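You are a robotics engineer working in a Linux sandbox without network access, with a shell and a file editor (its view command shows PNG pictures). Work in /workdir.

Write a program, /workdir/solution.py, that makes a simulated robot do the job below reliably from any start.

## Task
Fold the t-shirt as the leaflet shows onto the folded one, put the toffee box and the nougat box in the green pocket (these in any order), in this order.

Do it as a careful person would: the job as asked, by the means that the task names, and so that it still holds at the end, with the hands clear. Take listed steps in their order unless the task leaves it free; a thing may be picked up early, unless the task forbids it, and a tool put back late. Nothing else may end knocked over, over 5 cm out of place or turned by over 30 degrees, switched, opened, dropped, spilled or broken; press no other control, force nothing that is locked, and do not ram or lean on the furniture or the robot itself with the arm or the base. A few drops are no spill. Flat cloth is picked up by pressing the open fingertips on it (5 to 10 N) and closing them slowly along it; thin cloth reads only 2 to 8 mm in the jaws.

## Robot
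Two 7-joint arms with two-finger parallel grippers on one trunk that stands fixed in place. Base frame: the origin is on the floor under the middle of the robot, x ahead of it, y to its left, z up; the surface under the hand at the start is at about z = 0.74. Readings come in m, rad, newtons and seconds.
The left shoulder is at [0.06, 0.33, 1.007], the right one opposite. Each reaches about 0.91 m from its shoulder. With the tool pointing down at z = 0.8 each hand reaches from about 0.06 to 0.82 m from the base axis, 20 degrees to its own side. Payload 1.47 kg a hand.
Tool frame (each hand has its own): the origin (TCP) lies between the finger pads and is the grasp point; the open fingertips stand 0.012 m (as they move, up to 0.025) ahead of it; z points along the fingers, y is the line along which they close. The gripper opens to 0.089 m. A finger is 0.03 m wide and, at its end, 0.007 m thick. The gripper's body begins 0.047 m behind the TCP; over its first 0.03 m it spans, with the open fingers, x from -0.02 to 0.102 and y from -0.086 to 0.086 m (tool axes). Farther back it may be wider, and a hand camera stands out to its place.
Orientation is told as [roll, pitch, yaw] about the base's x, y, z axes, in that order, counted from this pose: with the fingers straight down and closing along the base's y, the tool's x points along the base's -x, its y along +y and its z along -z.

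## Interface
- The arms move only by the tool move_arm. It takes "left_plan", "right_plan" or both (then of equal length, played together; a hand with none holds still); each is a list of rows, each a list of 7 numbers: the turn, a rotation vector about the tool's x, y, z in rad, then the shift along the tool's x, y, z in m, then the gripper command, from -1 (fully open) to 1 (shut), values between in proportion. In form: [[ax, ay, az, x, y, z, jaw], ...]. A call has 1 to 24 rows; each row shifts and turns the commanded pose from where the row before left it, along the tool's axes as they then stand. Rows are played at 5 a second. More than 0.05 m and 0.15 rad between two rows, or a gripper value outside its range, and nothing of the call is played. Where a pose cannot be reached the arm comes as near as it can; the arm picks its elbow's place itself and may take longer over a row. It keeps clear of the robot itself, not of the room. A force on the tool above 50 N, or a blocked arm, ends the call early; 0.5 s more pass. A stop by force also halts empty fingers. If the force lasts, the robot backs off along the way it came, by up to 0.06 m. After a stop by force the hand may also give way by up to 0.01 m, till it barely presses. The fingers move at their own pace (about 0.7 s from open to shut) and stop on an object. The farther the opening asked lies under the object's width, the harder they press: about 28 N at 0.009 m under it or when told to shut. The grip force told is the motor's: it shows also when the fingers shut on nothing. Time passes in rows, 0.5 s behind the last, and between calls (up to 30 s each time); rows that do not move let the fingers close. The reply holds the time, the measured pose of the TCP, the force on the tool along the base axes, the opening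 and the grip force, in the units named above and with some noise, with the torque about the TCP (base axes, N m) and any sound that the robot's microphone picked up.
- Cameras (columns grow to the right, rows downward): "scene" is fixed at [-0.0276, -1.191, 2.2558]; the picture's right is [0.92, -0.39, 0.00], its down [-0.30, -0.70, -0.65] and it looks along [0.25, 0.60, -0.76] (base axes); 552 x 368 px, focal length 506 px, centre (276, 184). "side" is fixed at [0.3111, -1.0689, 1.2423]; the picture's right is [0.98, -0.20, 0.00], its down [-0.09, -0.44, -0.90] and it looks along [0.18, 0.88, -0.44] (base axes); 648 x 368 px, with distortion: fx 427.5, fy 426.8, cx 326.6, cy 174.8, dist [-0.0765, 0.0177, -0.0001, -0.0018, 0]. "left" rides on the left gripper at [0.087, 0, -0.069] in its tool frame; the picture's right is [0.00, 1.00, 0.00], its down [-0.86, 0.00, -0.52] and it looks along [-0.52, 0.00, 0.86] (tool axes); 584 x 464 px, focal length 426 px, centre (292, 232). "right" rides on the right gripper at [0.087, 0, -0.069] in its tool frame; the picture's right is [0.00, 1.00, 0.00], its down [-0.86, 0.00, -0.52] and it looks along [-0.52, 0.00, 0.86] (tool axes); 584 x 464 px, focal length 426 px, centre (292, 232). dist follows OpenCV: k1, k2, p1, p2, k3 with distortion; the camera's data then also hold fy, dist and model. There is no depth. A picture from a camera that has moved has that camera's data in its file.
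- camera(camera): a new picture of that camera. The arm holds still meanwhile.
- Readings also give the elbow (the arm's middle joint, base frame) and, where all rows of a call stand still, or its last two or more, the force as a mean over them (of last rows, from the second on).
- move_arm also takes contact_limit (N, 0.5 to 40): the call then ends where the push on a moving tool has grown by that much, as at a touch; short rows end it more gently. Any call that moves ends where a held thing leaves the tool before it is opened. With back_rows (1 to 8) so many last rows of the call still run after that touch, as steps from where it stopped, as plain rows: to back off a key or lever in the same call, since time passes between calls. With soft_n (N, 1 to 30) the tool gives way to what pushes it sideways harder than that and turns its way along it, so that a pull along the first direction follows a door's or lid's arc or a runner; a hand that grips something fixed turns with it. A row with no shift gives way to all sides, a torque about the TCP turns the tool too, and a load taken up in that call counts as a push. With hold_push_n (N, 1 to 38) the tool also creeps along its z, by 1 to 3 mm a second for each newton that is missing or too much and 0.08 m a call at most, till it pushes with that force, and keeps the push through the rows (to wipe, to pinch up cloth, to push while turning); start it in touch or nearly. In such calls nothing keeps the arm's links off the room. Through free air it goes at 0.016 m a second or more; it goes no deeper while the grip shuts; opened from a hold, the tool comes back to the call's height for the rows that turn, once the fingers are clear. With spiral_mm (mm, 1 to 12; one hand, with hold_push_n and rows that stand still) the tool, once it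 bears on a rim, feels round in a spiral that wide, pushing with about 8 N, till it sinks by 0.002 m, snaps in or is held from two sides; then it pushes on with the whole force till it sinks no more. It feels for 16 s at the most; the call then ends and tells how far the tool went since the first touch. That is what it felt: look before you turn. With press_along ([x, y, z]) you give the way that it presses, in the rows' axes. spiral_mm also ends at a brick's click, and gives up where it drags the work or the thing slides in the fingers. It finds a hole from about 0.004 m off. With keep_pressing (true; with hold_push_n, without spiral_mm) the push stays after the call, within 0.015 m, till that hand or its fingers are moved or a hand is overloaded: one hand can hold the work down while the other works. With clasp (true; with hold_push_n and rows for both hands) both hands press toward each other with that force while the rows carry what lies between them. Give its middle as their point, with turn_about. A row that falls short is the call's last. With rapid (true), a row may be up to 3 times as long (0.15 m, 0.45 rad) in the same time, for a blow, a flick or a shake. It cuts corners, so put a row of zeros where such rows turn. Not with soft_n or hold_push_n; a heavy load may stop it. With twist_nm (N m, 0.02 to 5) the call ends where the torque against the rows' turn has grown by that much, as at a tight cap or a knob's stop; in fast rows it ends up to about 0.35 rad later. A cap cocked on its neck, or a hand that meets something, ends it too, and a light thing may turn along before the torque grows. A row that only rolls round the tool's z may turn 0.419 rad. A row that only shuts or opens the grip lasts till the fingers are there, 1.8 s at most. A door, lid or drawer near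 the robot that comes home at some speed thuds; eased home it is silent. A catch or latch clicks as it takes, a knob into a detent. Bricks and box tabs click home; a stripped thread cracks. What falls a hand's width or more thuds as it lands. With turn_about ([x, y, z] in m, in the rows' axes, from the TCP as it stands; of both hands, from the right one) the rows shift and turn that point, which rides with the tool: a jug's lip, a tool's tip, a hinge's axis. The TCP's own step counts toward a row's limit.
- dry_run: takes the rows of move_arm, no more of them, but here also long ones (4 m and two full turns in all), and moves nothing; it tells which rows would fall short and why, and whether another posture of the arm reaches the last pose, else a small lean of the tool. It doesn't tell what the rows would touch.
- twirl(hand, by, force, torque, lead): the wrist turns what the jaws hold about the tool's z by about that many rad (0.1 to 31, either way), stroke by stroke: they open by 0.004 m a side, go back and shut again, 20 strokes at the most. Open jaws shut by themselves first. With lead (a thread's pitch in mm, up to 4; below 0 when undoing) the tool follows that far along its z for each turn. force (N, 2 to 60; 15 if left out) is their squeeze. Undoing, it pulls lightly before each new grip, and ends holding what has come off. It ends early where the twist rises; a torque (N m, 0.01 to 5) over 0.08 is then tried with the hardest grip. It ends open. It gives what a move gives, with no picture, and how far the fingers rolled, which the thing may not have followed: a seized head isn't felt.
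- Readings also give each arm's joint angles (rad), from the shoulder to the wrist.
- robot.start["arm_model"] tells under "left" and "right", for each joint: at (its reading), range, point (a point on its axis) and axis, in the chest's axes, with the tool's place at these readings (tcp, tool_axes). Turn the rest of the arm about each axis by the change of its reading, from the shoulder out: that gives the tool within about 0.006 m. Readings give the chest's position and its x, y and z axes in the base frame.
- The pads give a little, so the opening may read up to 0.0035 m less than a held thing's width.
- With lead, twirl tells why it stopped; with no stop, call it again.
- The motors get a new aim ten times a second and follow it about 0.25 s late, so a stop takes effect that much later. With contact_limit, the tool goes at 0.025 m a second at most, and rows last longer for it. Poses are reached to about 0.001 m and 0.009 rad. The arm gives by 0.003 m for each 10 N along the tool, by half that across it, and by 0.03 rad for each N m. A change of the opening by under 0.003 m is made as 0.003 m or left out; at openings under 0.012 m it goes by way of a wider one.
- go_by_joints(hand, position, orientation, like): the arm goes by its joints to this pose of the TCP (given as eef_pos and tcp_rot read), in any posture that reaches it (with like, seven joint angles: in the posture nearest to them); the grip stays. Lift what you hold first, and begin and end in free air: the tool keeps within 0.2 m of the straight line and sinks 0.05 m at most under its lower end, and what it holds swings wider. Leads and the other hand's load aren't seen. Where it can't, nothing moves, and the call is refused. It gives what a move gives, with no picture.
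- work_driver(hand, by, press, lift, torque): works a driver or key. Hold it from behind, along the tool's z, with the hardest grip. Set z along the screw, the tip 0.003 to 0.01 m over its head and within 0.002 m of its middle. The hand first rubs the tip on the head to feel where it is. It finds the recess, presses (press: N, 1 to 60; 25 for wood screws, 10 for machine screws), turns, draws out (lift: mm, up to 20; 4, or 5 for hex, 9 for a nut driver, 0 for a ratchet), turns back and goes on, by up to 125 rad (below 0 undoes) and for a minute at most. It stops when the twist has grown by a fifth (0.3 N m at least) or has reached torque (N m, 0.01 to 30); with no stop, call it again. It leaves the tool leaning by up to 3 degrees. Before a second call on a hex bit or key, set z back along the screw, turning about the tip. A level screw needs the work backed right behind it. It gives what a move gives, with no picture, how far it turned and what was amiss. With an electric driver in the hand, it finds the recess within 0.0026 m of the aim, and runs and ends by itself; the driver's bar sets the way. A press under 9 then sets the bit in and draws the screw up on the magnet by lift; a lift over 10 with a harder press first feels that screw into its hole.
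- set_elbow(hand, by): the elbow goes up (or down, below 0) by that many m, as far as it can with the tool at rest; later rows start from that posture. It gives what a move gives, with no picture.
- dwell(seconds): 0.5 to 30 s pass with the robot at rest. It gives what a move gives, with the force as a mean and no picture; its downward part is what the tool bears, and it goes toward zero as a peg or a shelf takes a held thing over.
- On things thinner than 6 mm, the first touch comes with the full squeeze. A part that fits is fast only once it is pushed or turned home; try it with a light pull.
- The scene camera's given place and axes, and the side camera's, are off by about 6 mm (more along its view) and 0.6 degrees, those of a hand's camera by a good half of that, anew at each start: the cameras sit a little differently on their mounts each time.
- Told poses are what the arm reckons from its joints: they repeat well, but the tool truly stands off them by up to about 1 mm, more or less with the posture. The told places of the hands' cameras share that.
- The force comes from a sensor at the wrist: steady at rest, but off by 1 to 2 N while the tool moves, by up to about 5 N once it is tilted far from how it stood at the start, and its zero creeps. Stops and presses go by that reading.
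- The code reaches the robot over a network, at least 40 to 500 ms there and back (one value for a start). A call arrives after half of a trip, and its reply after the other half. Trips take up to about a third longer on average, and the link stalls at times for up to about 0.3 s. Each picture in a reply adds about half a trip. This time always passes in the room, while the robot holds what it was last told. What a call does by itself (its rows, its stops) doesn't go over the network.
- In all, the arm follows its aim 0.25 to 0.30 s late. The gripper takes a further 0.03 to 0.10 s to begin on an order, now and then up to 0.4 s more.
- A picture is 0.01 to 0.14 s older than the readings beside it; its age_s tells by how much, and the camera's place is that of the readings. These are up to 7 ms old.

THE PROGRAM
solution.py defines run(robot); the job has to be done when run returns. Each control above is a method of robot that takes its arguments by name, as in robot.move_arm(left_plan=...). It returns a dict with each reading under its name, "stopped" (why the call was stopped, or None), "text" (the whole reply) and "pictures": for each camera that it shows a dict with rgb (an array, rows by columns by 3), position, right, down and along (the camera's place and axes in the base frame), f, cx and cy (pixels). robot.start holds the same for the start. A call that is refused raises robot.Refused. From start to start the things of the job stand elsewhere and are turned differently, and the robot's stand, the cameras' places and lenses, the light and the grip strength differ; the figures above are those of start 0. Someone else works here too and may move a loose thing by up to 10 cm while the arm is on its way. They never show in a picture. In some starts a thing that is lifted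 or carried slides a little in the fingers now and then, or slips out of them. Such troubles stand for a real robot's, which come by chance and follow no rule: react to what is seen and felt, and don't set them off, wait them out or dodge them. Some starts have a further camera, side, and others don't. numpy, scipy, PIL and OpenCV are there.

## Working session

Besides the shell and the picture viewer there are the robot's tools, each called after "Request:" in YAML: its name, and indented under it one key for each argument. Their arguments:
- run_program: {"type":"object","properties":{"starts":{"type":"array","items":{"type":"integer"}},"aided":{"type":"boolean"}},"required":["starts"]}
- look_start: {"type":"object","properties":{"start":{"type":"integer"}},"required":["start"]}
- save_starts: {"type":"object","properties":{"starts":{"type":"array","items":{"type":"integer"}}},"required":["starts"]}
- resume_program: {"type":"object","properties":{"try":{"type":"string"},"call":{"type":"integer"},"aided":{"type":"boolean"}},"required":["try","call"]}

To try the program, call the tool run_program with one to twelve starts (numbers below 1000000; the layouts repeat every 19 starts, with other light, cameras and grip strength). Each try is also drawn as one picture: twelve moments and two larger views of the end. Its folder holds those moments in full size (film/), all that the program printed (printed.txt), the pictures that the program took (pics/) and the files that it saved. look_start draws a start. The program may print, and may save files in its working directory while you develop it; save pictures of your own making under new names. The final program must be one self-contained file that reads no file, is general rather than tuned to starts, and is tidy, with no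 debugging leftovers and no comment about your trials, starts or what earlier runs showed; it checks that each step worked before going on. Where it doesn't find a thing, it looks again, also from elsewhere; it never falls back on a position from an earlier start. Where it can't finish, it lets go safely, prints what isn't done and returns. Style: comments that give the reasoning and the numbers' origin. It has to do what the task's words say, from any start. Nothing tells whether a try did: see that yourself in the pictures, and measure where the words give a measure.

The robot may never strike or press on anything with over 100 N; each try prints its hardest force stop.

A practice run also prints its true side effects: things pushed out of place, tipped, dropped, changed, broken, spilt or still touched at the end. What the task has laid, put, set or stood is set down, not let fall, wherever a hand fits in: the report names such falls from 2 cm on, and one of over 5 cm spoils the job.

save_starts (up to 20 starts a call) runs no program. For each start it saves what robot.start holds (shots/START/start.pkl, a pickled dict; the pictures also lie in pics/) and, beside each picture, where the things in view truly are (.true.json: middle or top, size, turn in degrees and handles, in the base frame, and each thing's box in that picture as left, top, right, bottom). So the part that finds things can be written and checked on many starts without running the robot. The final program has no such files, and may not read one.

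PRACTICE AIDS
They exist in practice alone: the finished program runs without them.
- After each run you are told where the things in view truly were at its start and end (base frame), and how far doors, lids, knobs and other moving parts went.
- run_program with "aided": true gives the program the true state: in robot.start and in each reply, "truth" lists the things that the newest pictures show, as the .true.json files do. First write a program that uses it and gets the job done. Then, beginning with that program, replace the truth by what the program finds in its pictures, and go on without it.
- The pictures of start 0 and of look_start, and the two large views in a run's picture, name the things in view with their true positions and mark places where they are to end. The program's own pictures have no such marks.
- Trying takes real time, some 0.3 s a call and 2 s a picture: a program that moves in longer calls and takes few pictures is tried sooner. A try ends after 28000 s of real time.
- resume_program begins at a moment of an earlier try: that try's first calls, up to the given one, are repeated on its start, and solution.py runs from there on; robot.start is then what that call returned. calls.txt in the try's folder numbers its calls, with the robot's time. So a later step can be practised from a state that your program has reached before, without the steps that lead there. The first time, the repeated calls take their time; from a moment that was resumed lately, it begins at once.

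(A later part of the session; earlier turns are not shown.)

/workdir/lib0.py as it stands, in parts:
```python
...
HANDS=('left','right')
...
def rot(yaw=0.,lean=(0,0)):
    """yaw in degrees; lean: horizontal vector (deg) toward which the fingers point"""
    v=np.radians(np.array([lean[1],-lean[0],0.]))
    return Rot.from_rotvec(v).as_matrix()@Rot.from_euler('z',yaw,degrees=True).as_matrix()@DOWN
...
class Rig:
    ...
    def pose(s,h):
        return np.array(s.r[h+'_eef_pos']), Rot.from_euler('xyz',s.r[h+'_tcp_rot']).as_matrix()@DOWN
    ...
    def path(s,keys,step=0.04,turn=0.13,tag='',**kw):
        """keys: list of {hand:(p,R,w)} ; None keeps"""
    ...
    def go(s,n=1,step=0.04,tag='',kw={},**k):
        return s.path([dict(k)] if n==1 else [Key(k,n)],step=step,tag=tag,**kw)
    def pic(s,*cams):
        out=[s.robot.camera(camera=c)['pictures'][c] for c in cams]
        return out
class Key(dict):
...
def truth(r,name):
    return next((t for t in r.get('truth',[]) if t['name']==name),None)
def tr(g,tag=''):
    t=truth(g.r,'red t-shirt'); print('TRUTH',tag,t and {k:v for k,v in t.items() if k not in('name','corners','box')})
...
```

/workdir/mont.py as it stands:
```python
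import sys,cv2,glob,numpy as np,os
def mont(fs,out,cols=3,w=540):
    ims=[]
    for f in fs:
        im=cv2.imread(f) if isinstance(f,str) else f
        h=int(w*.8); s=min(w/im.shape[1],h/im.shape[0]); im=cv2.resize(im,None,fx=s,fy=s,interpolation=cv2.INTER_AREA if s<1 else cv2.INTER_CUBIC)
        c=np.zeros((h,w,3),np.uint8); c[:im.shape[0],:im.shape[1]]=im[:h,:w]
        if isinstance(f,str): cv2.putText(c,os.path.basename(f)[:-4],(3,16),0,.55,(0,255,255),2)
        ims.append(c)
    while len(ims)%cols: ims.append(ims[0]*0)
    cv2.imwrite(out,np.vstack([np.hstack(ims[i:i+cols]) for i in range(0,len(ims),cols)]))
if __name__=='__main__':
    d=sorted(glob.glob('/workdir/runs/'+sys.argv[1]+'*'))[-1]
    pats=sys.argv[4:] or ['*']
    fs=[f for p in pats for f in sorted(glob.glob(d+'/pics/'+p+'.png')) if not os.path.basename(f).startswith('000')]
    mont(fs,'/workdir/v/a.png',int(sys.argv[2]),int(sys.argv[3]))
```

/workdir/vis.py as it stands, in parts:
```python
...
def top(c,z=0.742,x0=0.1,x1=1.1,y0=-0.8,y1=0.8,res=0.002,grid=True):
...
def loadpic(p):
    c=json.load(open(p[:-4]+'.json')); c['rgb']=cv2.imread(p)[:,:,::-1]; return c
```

Request:
run_program:
  starts: [0,14]
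  aided: true

```text
start 0: the program ran to its end; ended at 47 s after 20 calls; force stops 0; side effects: none; picture: runs/004_start0/film.png
truly, at the start (base frame, m): red t-shirt middle [0.451, -0.03, 0.742], its own corners (two of the hem, then the upper outer ends) [[0.219, 0.137, 0.742], [0.22, -0.196, 0.742], [0.566, -0.282, 0.743], [0.566, 0.223, 0.743]], the middle of its top edge [0.654, -0.03, 0.742], 100% lying open; toffee box middle [0.327, 0.28, 0.751], turned 23.0 degrees; green pocket top [0.54, -0.488, 0.744], turned -84.0 degrees; nougat box middle [0.463, 0.385, 0.75], turned 177.0 degrees; gift tray middle [0.399, -0.501, 0.754], turned -84.0 degrees; folded red t-shirt middle [0.361, -0.504, 0.754], turned -85.0 degrees
truly, at the end (base frame, m): red t-shirt middle [0.471, -0.027, 0.745], its own corners (two of the hem, then the upper outer ends) [[0.689, 0.126, 0.762], [0.692, -0.193, 0.748], [0.398, -0.227, 0.741], [0.388, 0.199, 0.741]], the middle of its top edge [0.265, -0.023, 0.742], 94% lying open; toffee box middle [0.327, 0.28, 0.751], turned 23.0 degrees; green pocket top [0.54, -0.488, 0.744], turned -84.0 degrees; nougat box middle [0.463, 0.385, 0.75], turned 177.0 degrees
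5, 0.44, 2.143]
press t 12.1 stop None
    left [0.226, 0.1176, 0.7661] [  0.1  -0.2 -89.9] F [-0.2, 0.7, 5.0] gap 0.0348 0.4 q [0.428, -0.209, 0.565, 2.953, 0.309, 0.379, 2.267]
    right [0.2223, -0.1763, 0.7668] [-0.5 -0.3 89.8] F [0.7, -1.3, 8.7] gap 0.0269 0.6 q [0.546, -0.384, 0.328, 3.114, 0.307, 0.401, 2.145]
close t 28.6 stop None
    left [0.2268, 0.1172, 0.7665] [ -0.3  -0.5 -90.2] F [-0.7, -0.4, 6.8] gap 0.0024 27.5 q [0.431, -0.208, 0.557, 2.95, 0.321, 0.382, 2.246]
    right [0.2217, -0.1761, 0.7676] [-0.1  0.  90. ] F [-0.1, 1.2, 5.3] gap 0.0031 4.2 q [0.541, -0.387, 0.335, 3.107, 0.305, 0.417, 2.143]
lift t 32.7 stop None
    left [0.267, 0.1167, 1.2182] [  0.   -0.2 -90.3] F [0.0, -0.3, -0.2] gap 0.0024 27.9 q [0.349, -0.496, 0.271, 1.744, 0.136, 1.873, 2.196]
    right [0.2694, -0.1788, 1.2174] [-0.1  0.  90. ] F [-0.1, 0.5, -0.4] gap 0.0019 28.1 q [0.389, -0.592, 0.126, 1.826, 0.073, 1.902, 2.089]
TRUTH  {'centre': [0.27, -0.028, 0.972], 'top_z': 1.205, 'own_corners': [[0.267, 0.132, 1.192], [0.269, -0.196, 1.197], [0.242, -0.198, 0.826], [0.242, 0.102, 0.841]], 'lies_open': 0.14, 'neck': [0.27, -0.021, 0.77]}
lay t 40.6 stop None
    left [0.6809, 0.1194, 0.7759] [ -0.1  -0.3 -90.1] F [0.0, -0.2, 0.2] gap 0.0024 28.1 q [0.239, 0.862, 0.124, 1.332, -0.11, 0.953, 1.953]
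    right [0.6811, -0.1774, 0.7797] [-1.   0.3 90. ] F [-3.2, 1.0, 7.5] gap 0.0019 27.8 q [0.234, 0.782, 0.014, 1.461, -0.024, 0.883, 1.829]
TRUTH  {'centre': [0.471, -0.027, 0.745], 'top_z': 0.77, 'own_corners': [[0.681, 0.135, 0.751], [0.681, -0.194, 0.759], [0.398, -0.227, 0.741], [0.388, 0.2, 0.741]], 'lies_open': 0.91, 'neck': [0.266, -0.023, 0.742]}
open t 43.9 stop None
    left [0.6195, 0.1177, 0.9977] [ -0.1  -0.3 -90.1] F [0.1, 0.0, 0.3] gap 0.0401 0.1 q [0.26, 0.44, 0.133, 1.372, -0.052, 1.333, 1.962]
    right [0.622, -0.1789, 0.9965] [-0.1 -0.1 89.9] F [0.1, 0.2, -0.2] gap 0.0396 0.0 q [0.253, 0.37, 0.01, 1.475, -0.002, 1.295, 1.836]
 t 47.1 stop None
    left [0.2998, 0.4509, 1.1013] [  0.   -0.2 -90. ] F [0.4, -0.1, 0.3] gap 0.0888 0.0 q [-0.08, -0.73, -0.241, 2.25, -0.157, 1.607, 1.304]
    right [0.4504, -0.1997, 1.1494] [-0.1 10.2 90. ] F [-0.1, 0.7, 0.2] gap 0.0888 0.1 q [0.344, -0.134, 0.07, 1.66, -0.155, 1.686, 1.972]
TRUTH  {'centre': [0.471, -0.027, 0.745], 'top_z': 0.77, 'own_corners': [[0.689, 0.126, 0.762], [0.692, -0.193, 0.748], [0.398, -0.227, 0.741], [0.388, 0.199, 0.741]], 'lies_open': 0.94, 'neck': [0.265, -0.023, 0.742]}
227.10347390174866

start 14: the program ran to its end; ended at 32 s after 20 calls; force stops 0; side effects: none; picture: runs/004_start14/film.png
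truly, at the start (base frame, m): red t-shirt middle [0.451, 0.02, 0.742], its own corners (two of the hem, then the upper outer ends) [[0.219, 0.187, 0.742], [0.22, -0.146, 0.742], [0.566, -0.232, 0.743], [0.566, 0.273, 0.743]], the middle of its top edge [0.654, 0.02, 0.742], 100% lying open; toffee box middle [0.268, 0.323, 0.751], turned -149.0 degrees; green pocket top [0.568, -0.384, 0.744], turned -92.0 degrees; nougat box middle [0.661, 0.258, 0.75], turned 41.0 degrees; folded red t-shirt middle [0.388, -0.376, 0.754], turned -93.0 degrees; gift tray middle [0.427, -0.378, 0.754], turned -92.0 degrees; folding leaflet middle [0.764, -0.372, 0.873], turned -87.0 degrees
truly, at the end (base frame, m): red t-shirt middle [0.514, 0.025, 0.745], its own corners (two of the hem, then the upper outer ends) [[0.671, 0.182, 0.752], [0.678, -0.133, 0.761], [0.413, -0.185, 0.742], [0.389, 0.222, 0.741]], the middle of its top edge [0.315, 0.029, 0.743], 84% lying open; toffee box middle [0.268, 0.323, 0.751], turned -149.0 degrees; green pocket top [0.568, -0.384, 0.744], turned -92.0 degrees; nougat box middle [0.661, 0.258, 0.75], turned 41.0 degrees; folded red t-shirt middle [0.388, -0.376, 0.754], turned -93.0 degrees; gift tray middle [0.427, -0.378, 0.754], turned -92.0 degrees
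[   0.3   -0.2 -179.9] F [-1.6, -0.8, 7.2] gap 0.0357 0.8 q [0.674, -0.337, 0.073, 3.091, 0.08, 0.387, 0.67]
    right [0.2244, -0.136, 0.7662] [-5.0e-01  1.0e-01 -1.8e+02] F [-1.5, 0.4, 6.7] gap 0.0348 1.0 q [0.808, -0.243, 0.075, 3.014, 0.063, 0.363, 0.822]
close t 13.1 stop None
    left [0.2326, 0.1761, 0.7671] [ 0.000e+00 -1.000e-01 -1.799e+02] F [0.1, -0.8, 6.6] gap 0.0024 25.7 q [0.668, -0.335, 0.084, 3.084, 0.073, 0.394, 0.682]
    right [0.2249, -0.1351, 0.7668] [ -0.4   0.4 179.9] F [-0.8, 2.3, 5.8] gap 0.0024 23.2 q [0.803, -0.244, 0.084, 3.014, 0.056, 0.361, 0.834]
lift t 16.6 stop None
    left [0.2686, 0.1792, 1.2166] [  -0.3   -0.3 -179.9] F [0.4, -1.8, -0.3] gap 0.0024 26.1 q [0.611, -0.579, 0.009, 1.824, 0.005, 1.904, 0.621]
    right [0.2725, -0.1363, 1.2178] [-1.000e-01  1.000e-01  1.798e+02] F [0.1, 2.5, -0.5] gap 0.0024 23.0 q [0.73, -0.497, 0.005, 1.77, 0.003, 1.868, 0.738]
TRUTH  {'centre': [0.293, 0.027, 0.993], 'top_z': 1.205, 'own_corners': [[0.262, 0.18, 1.191], [0.269, -0.137, 1.198], [0.272, -0.172, 0.856], [0.239, 0.2, 0.868]], 'lies_open': 0.17, 'neck': [0.296, 0.035, 0.793]}
lay t 23.8 stop None
    left [0.6806, 0.1797, 0.7745] [  -0.2   -0.3 -179.9] F [-0.2, -2.2, 0.0] gap 0.0024 26.4 q [0.37, 0.812, -0.178, 1.433, 0.159, 0.916, 0.15]
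    right [0.6802, -0.138, 0.7783] [  0.    0.9 179.6] F [-2.4, 2.7, 4.8] gap 0.0024 23.5 q [0.45, 0.829, -0.206, 1.398, 0.185, 0.916, 0.208]
TRUTH  {'centre': [0.514, 0.024, 0.746], 'top_z': 0.77, 'own_corners': [[0.674, 0.18, 0.749], [0.677, -0.138, 0.759], [0.413, -0.185, 0.742], [0.389, 0.222, 0.741]], 'lies_open': 0.85, 'neck': [0.315, 0.029, 0.743]}
open t 27.6 stop None
    left [0.6199, 0.179, 0.9994] [  -0.2   -0.3 -179.9] F [0.1, 0.1, -0.5] gap 0.0405 0.0 q [0.422, 0.374, -0.199, 1.466, 0.073, 1.314, 0.22]
    right [0.6236, -0.1391, 0.996] [1.000e-01 3.000e-01 1.796e+02] F [0.0, 0.0, 0.3] gap 0.0396 0.1 q [0.501, 0.428, -0.227, 1.405, 0.094, 1.316, 0.278]
 t 31.6 stop None
    left [0.3011, 0.4494, 1.1011] [ -0.3  -0.4 179.9] F [-0.3, -0.2, -0.4] gap 0.0888 0.1 q [0.195, -0.782, -0.389, 2.239, -0.278, 1.648, -0.11]
    right [0.4497, -0.2004, 1.1499] [ 0.  10.  90.2] F [0.6, 0.4, 0.6] gap 0.0888 0.1 q [0.665, -0.141, -0.218, 1.66, -0.19, 1.693, 2.0]
TRUTH  {'centre': [0.514, 0.025, 0.745], 'top_z': 0.77, 'own_corners': [[0.671, 0.182, 0.752], [0.678, -0.133, 0.761], [0.413, -0.185, 0.742], [0.389, 0.222, 0.741]], 'lies_open': 0.84, 'neck': [0.315, 0.029, 0.743]}
115.14146399497986
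```

```bash
cd /workdir; ls runs; python3 mont.py 004 3 540; cp v/a.png v/b.png; python3 mont.py 005 3 540;
```

```text
002_start0
003_start0
004_start0
004_start14Traceback (most recent call last):
  File "/workdir/mont.py", line 13, in <module>
    d=sorted(glob.glob('/workdir/runs/'+sys.argv[1]+'*'))[-1]
      ~~~~~~~~~~~~~~~~~~~~~~~~~~~~~~~~~~~~~~~~~~~~~~~~~~~^^^^
IndexError: list index out of range
```

View /workdir/v/b.png

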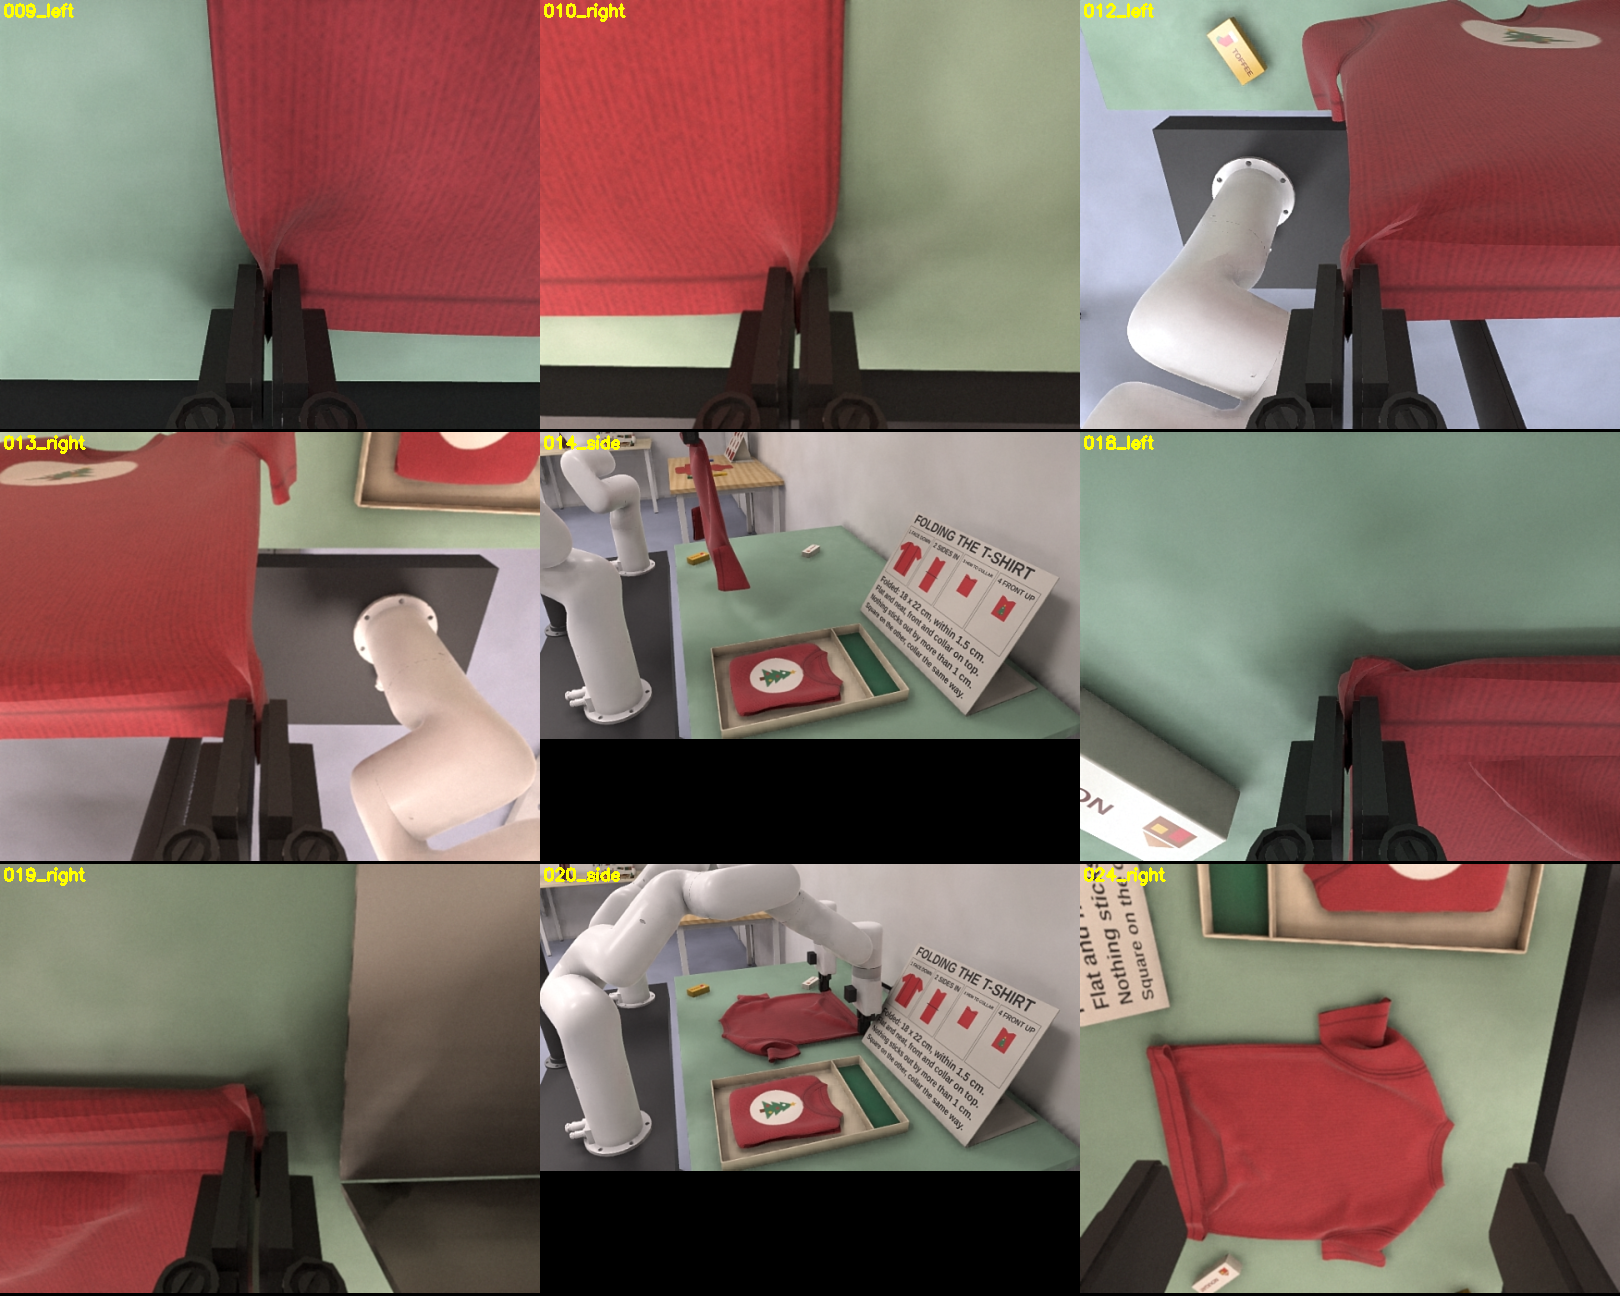

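View /workdir/v/a.png

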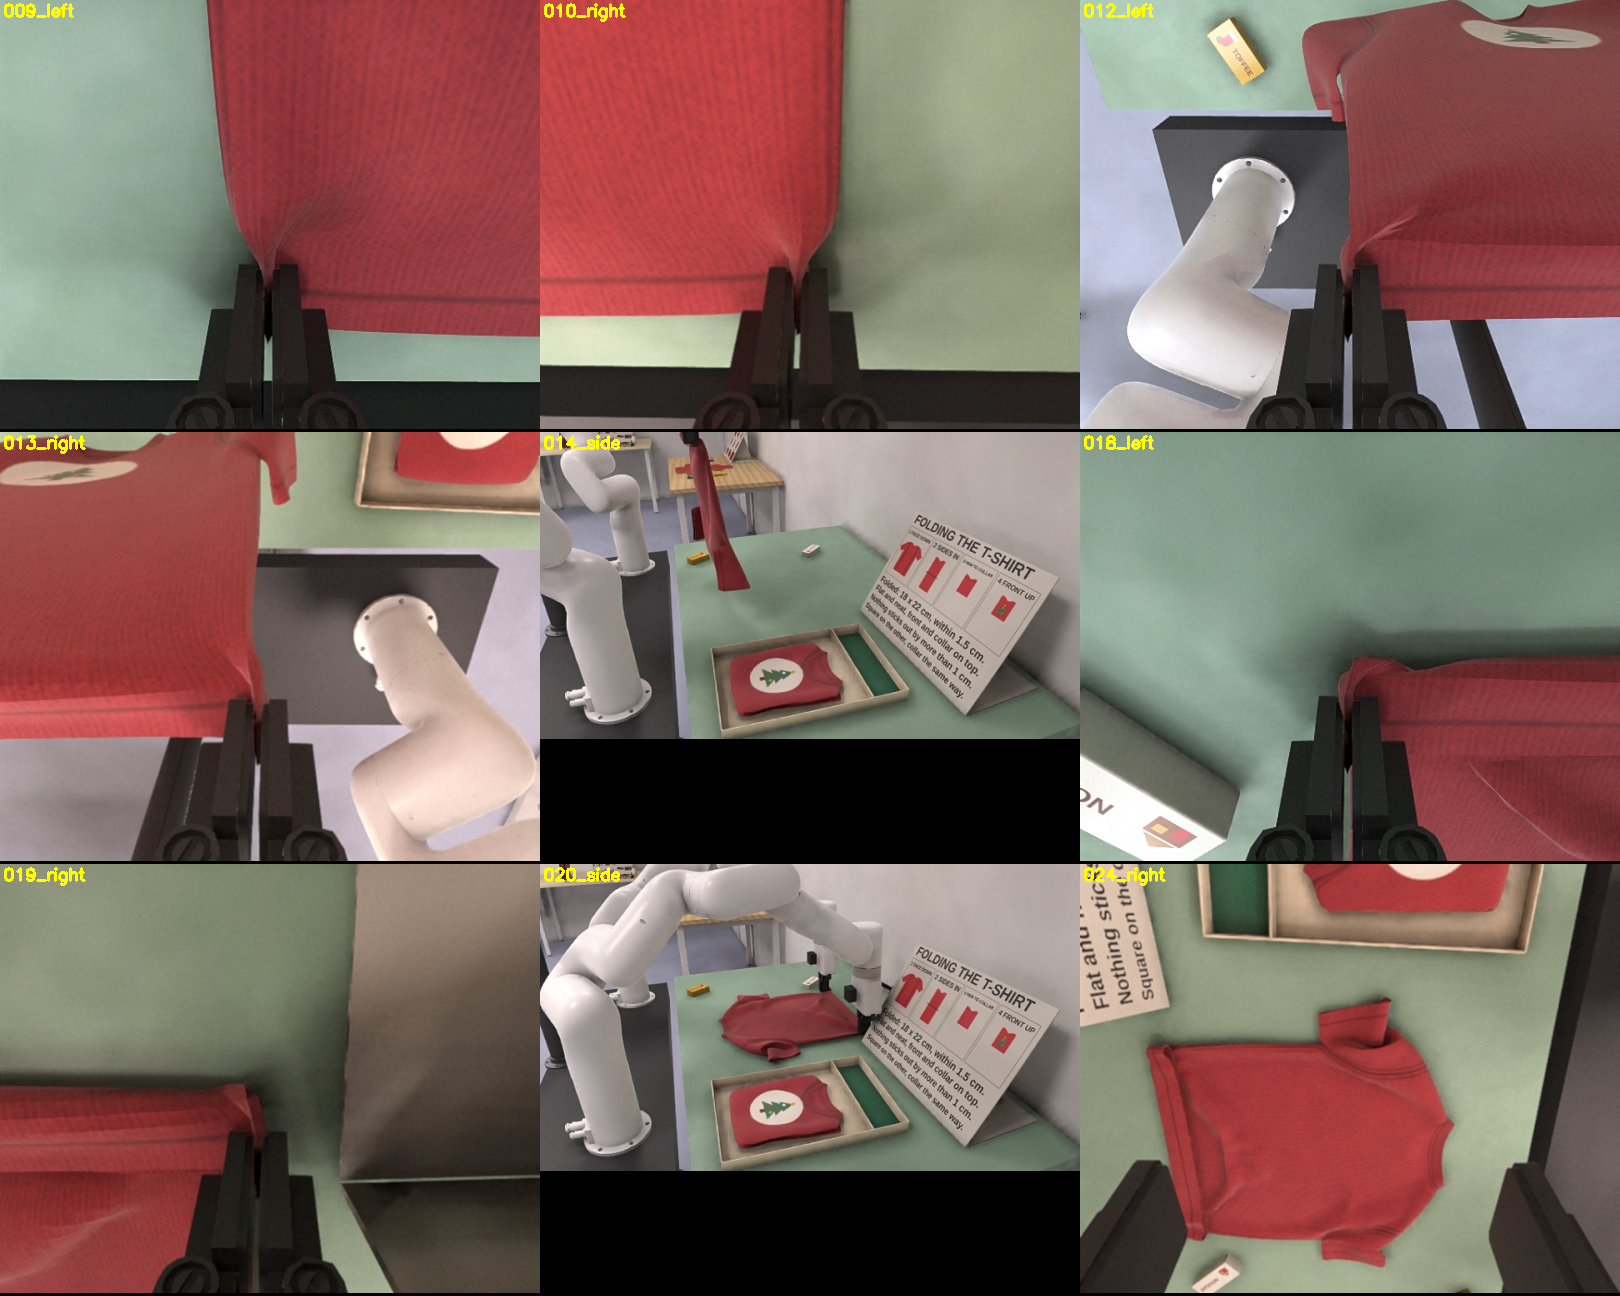

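```bash
cd /workdir; python3 mont.py 004_start0 3 540; cat runs/004_start0/calls.txt | head -12; grep -A2 above runs/004_start0/printed.txt
```

```text
1 4.0 s move_arm
2 8.0 s move_arm
3 9.9 s move_arm
4 10.9 s move_arm
5 12.1 s move_arm
6 28.6 s move_arm
7 28.7 s camera
8 28.8 s camera
9 32.7 s move_arm
10 32.8 s camera
11 32.8 s camera
12 32.9 s camera
above t 9.9 stop None
    left [0.2235, 0.1181, 0.7996] [ -0.1   0.  -90. ] F [0.3, 0.1, 0.3] gap 0.0348 0.0 q [0.483, -0.387, 0.517, 2.939, 0.356, 0.572, 2.236]
    right [0.22, -0.1778, 0.7992] [-0.1  0.  89.8] F [0.1, 0.4, 0.0] gap 0.0259 0.0 q [0.555, -0.592, 0.304, 3.098, 0.286, 0.632, 2.152]
```

View /workdir/v/a.png

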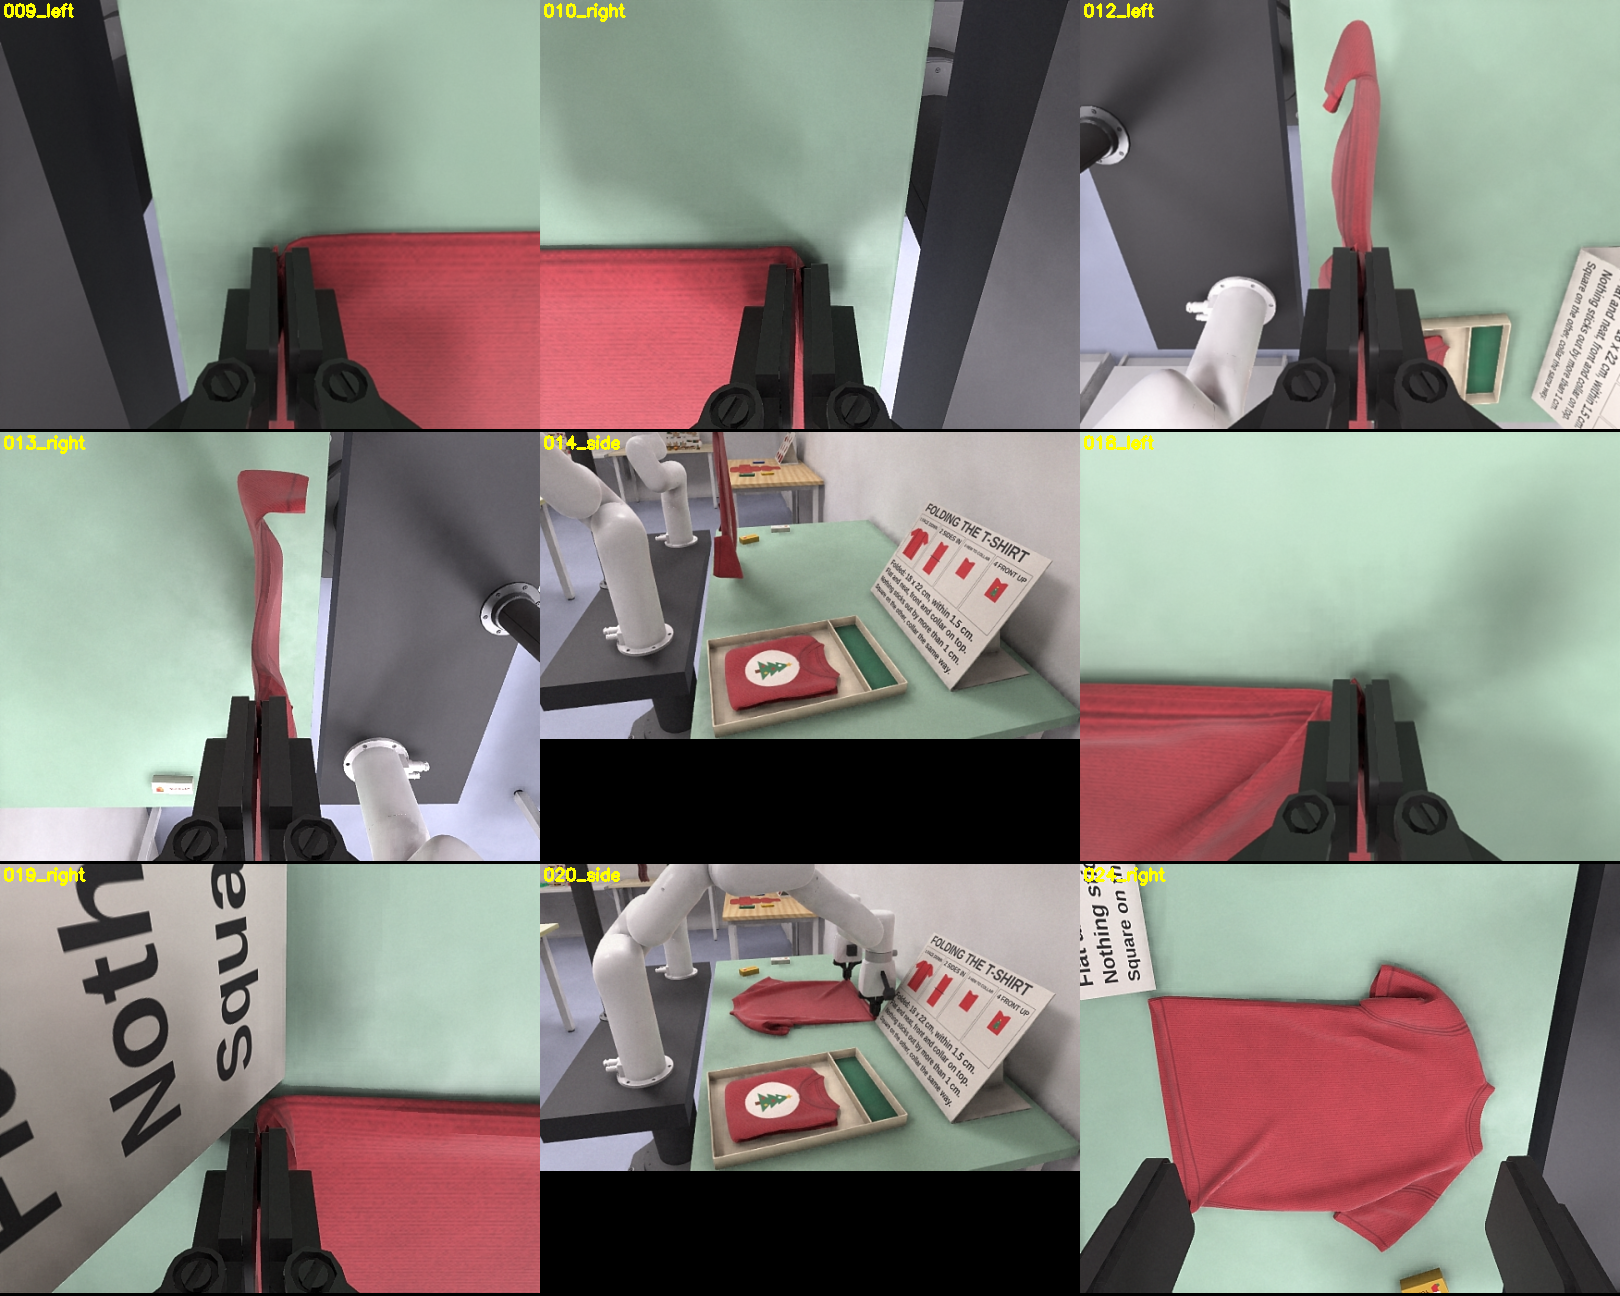

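```bash
cd /workdir; python3 -c "
from vis import *
a=top(loadpic('runs/004_start0/pics/024_right.png'),x0=.2,x1=.75,y0=-.33,y1=.3,res=.0008)
b=top(loadpic('runs/004_start14/pics/024_right.png'),x0=.2,x1=.75,y0=-.3,y1=.33,res=.0008)
cv2.imwrite('v/a.png',np.hstack([a,b]))"
```

```text
(no output)
```

View /workdir/v/a.png

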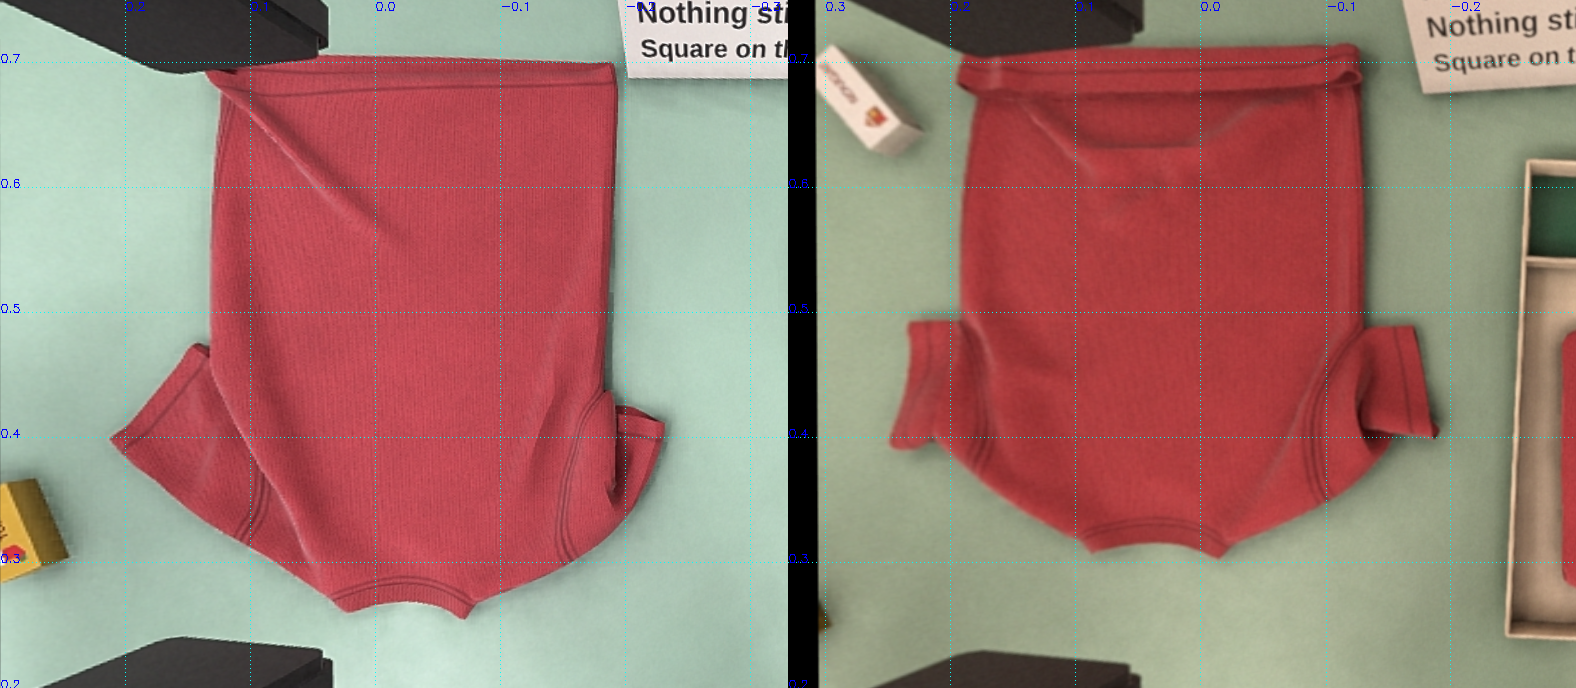

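```bash
cd /workdir; cat >> lib0.py <<'E'
def pinch(g,pts,force=6,z=.769):
    g.path([{h:([*p,.80],R,w) for h,(p,R,w) in pts.items()},{h:([*p,z+.012],R,w) for h,(p,R,w) in pts.items()},{h:([*p,z],R,w) for h,(p,R,w) in pts.items()}],step=.048,turn=.145,tag='above')
    g.go(n=2,tag='press',kw=dict(hold_push_n=force),**{h:(None,None,w) for h,(p,R,w) in pts.items()})
    n=int(max(np.ceil((w-.014)/.006) for p,R,w in pts.values()))
    g.path([Key({h:(None,None,.014) for h in pts},n),{h:(None,None,0) for h in pts}],tag='close',hold_push_n=force)
def arc(h,a,b,yaw,lean,hgt=.42,z0=.767,z1=.775,n=10):
    a=np.array(a,float);b=np.array(b,float);d=b-a;L=np.linalg.norm(d);u=d/L
    ks=[]
    for t in np.linspace(0,1,n+1)[1:]:
        s=(1-np.cos(np.pi*t))/2
        R=rot(yaw,-u*lean*s); tip=np.array([*(a+d*s),z0+(z1-z0)*s+hgt*L*np.sin(np.pi*t)-.025])
        ks.append({h:(tip-.025*R[:,2],R,0)})
    return ks
def letgo(g,h,u,w=.02):
    p,R=g.pose(h); u=np.array([*u,0.])
    g.path([{h:(p,R,w)},{h:(p+u*.015+[0,0,.008],R,w)},{h:(p+u*.03+[0,0,.07],R,w)}],tag='letgo')
E
cat > e4.py <<'E'
def run(robot):
    g=Rig(robot); t0=time.time()
    t=truth(g.r,'red t-shirt'); c=np.array(t['own_corners']); x0=c[0,0]; yc=c[:2,1].mean()
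    V={(22,-3):0,(22,2):1,(27,2):2,(27,-3):3}[(round(x0*100),round(yc*100))]
    for a in (90,180):
        g.go(left=([.35,.3,.95],rot(a),.035),right=([.35,-.35,.95],rot(-a),.035),tag='turn',kw=dict(turn=.145))
    def fold(h,x,y,lean,fl=.088):
        s=1 if h=='left' else -1
        a=[x0+x,yc+s*(y-.002)]; b=[x0+x,yc+s*(2*fl-y+.002)]
        pinch(g,{h:(a,rot(180),.028)})
        g.path(arc(h,a,b,180,lean),tag='arc',turn=.145)
        letgo(g,h,[0,-s])
    def look(h):
        s=1 if h=='left' else -1
        g.go(**{h:([x0+.15,yc+s*.15,1.12],rot(180,(10,0)),.089)}); g.pic(h); tr(g)
    hem=(.018,.1665); slv=(.343,.248); pit=(.272,.207); mid=(.07,.1665)
    if V==0: seq={'left':[hem,slv],'right':[slv,hem]}; lean=0
    if V==1: seq={'left':[slv,hem],'right':[hem,slv]}; lean=35
    if V==2: seq={'left':[pit,hem],'right':[slv,mid]}; lean=20
    if V==3: seq={'left':[mid,slv],'right':[mid,pit]}; lean=20
    for h in HANDS:
        for p in seq[h]:
            fold(h,*p,lean); look(h)
        g.go(**{h:([.35,.4 if h=='left' else -.4,1.0],rot(180),.035)})
    print(time.time()-t0)
E
cat lib0.py e4.py > solution.py
```

```text
(no output)
```

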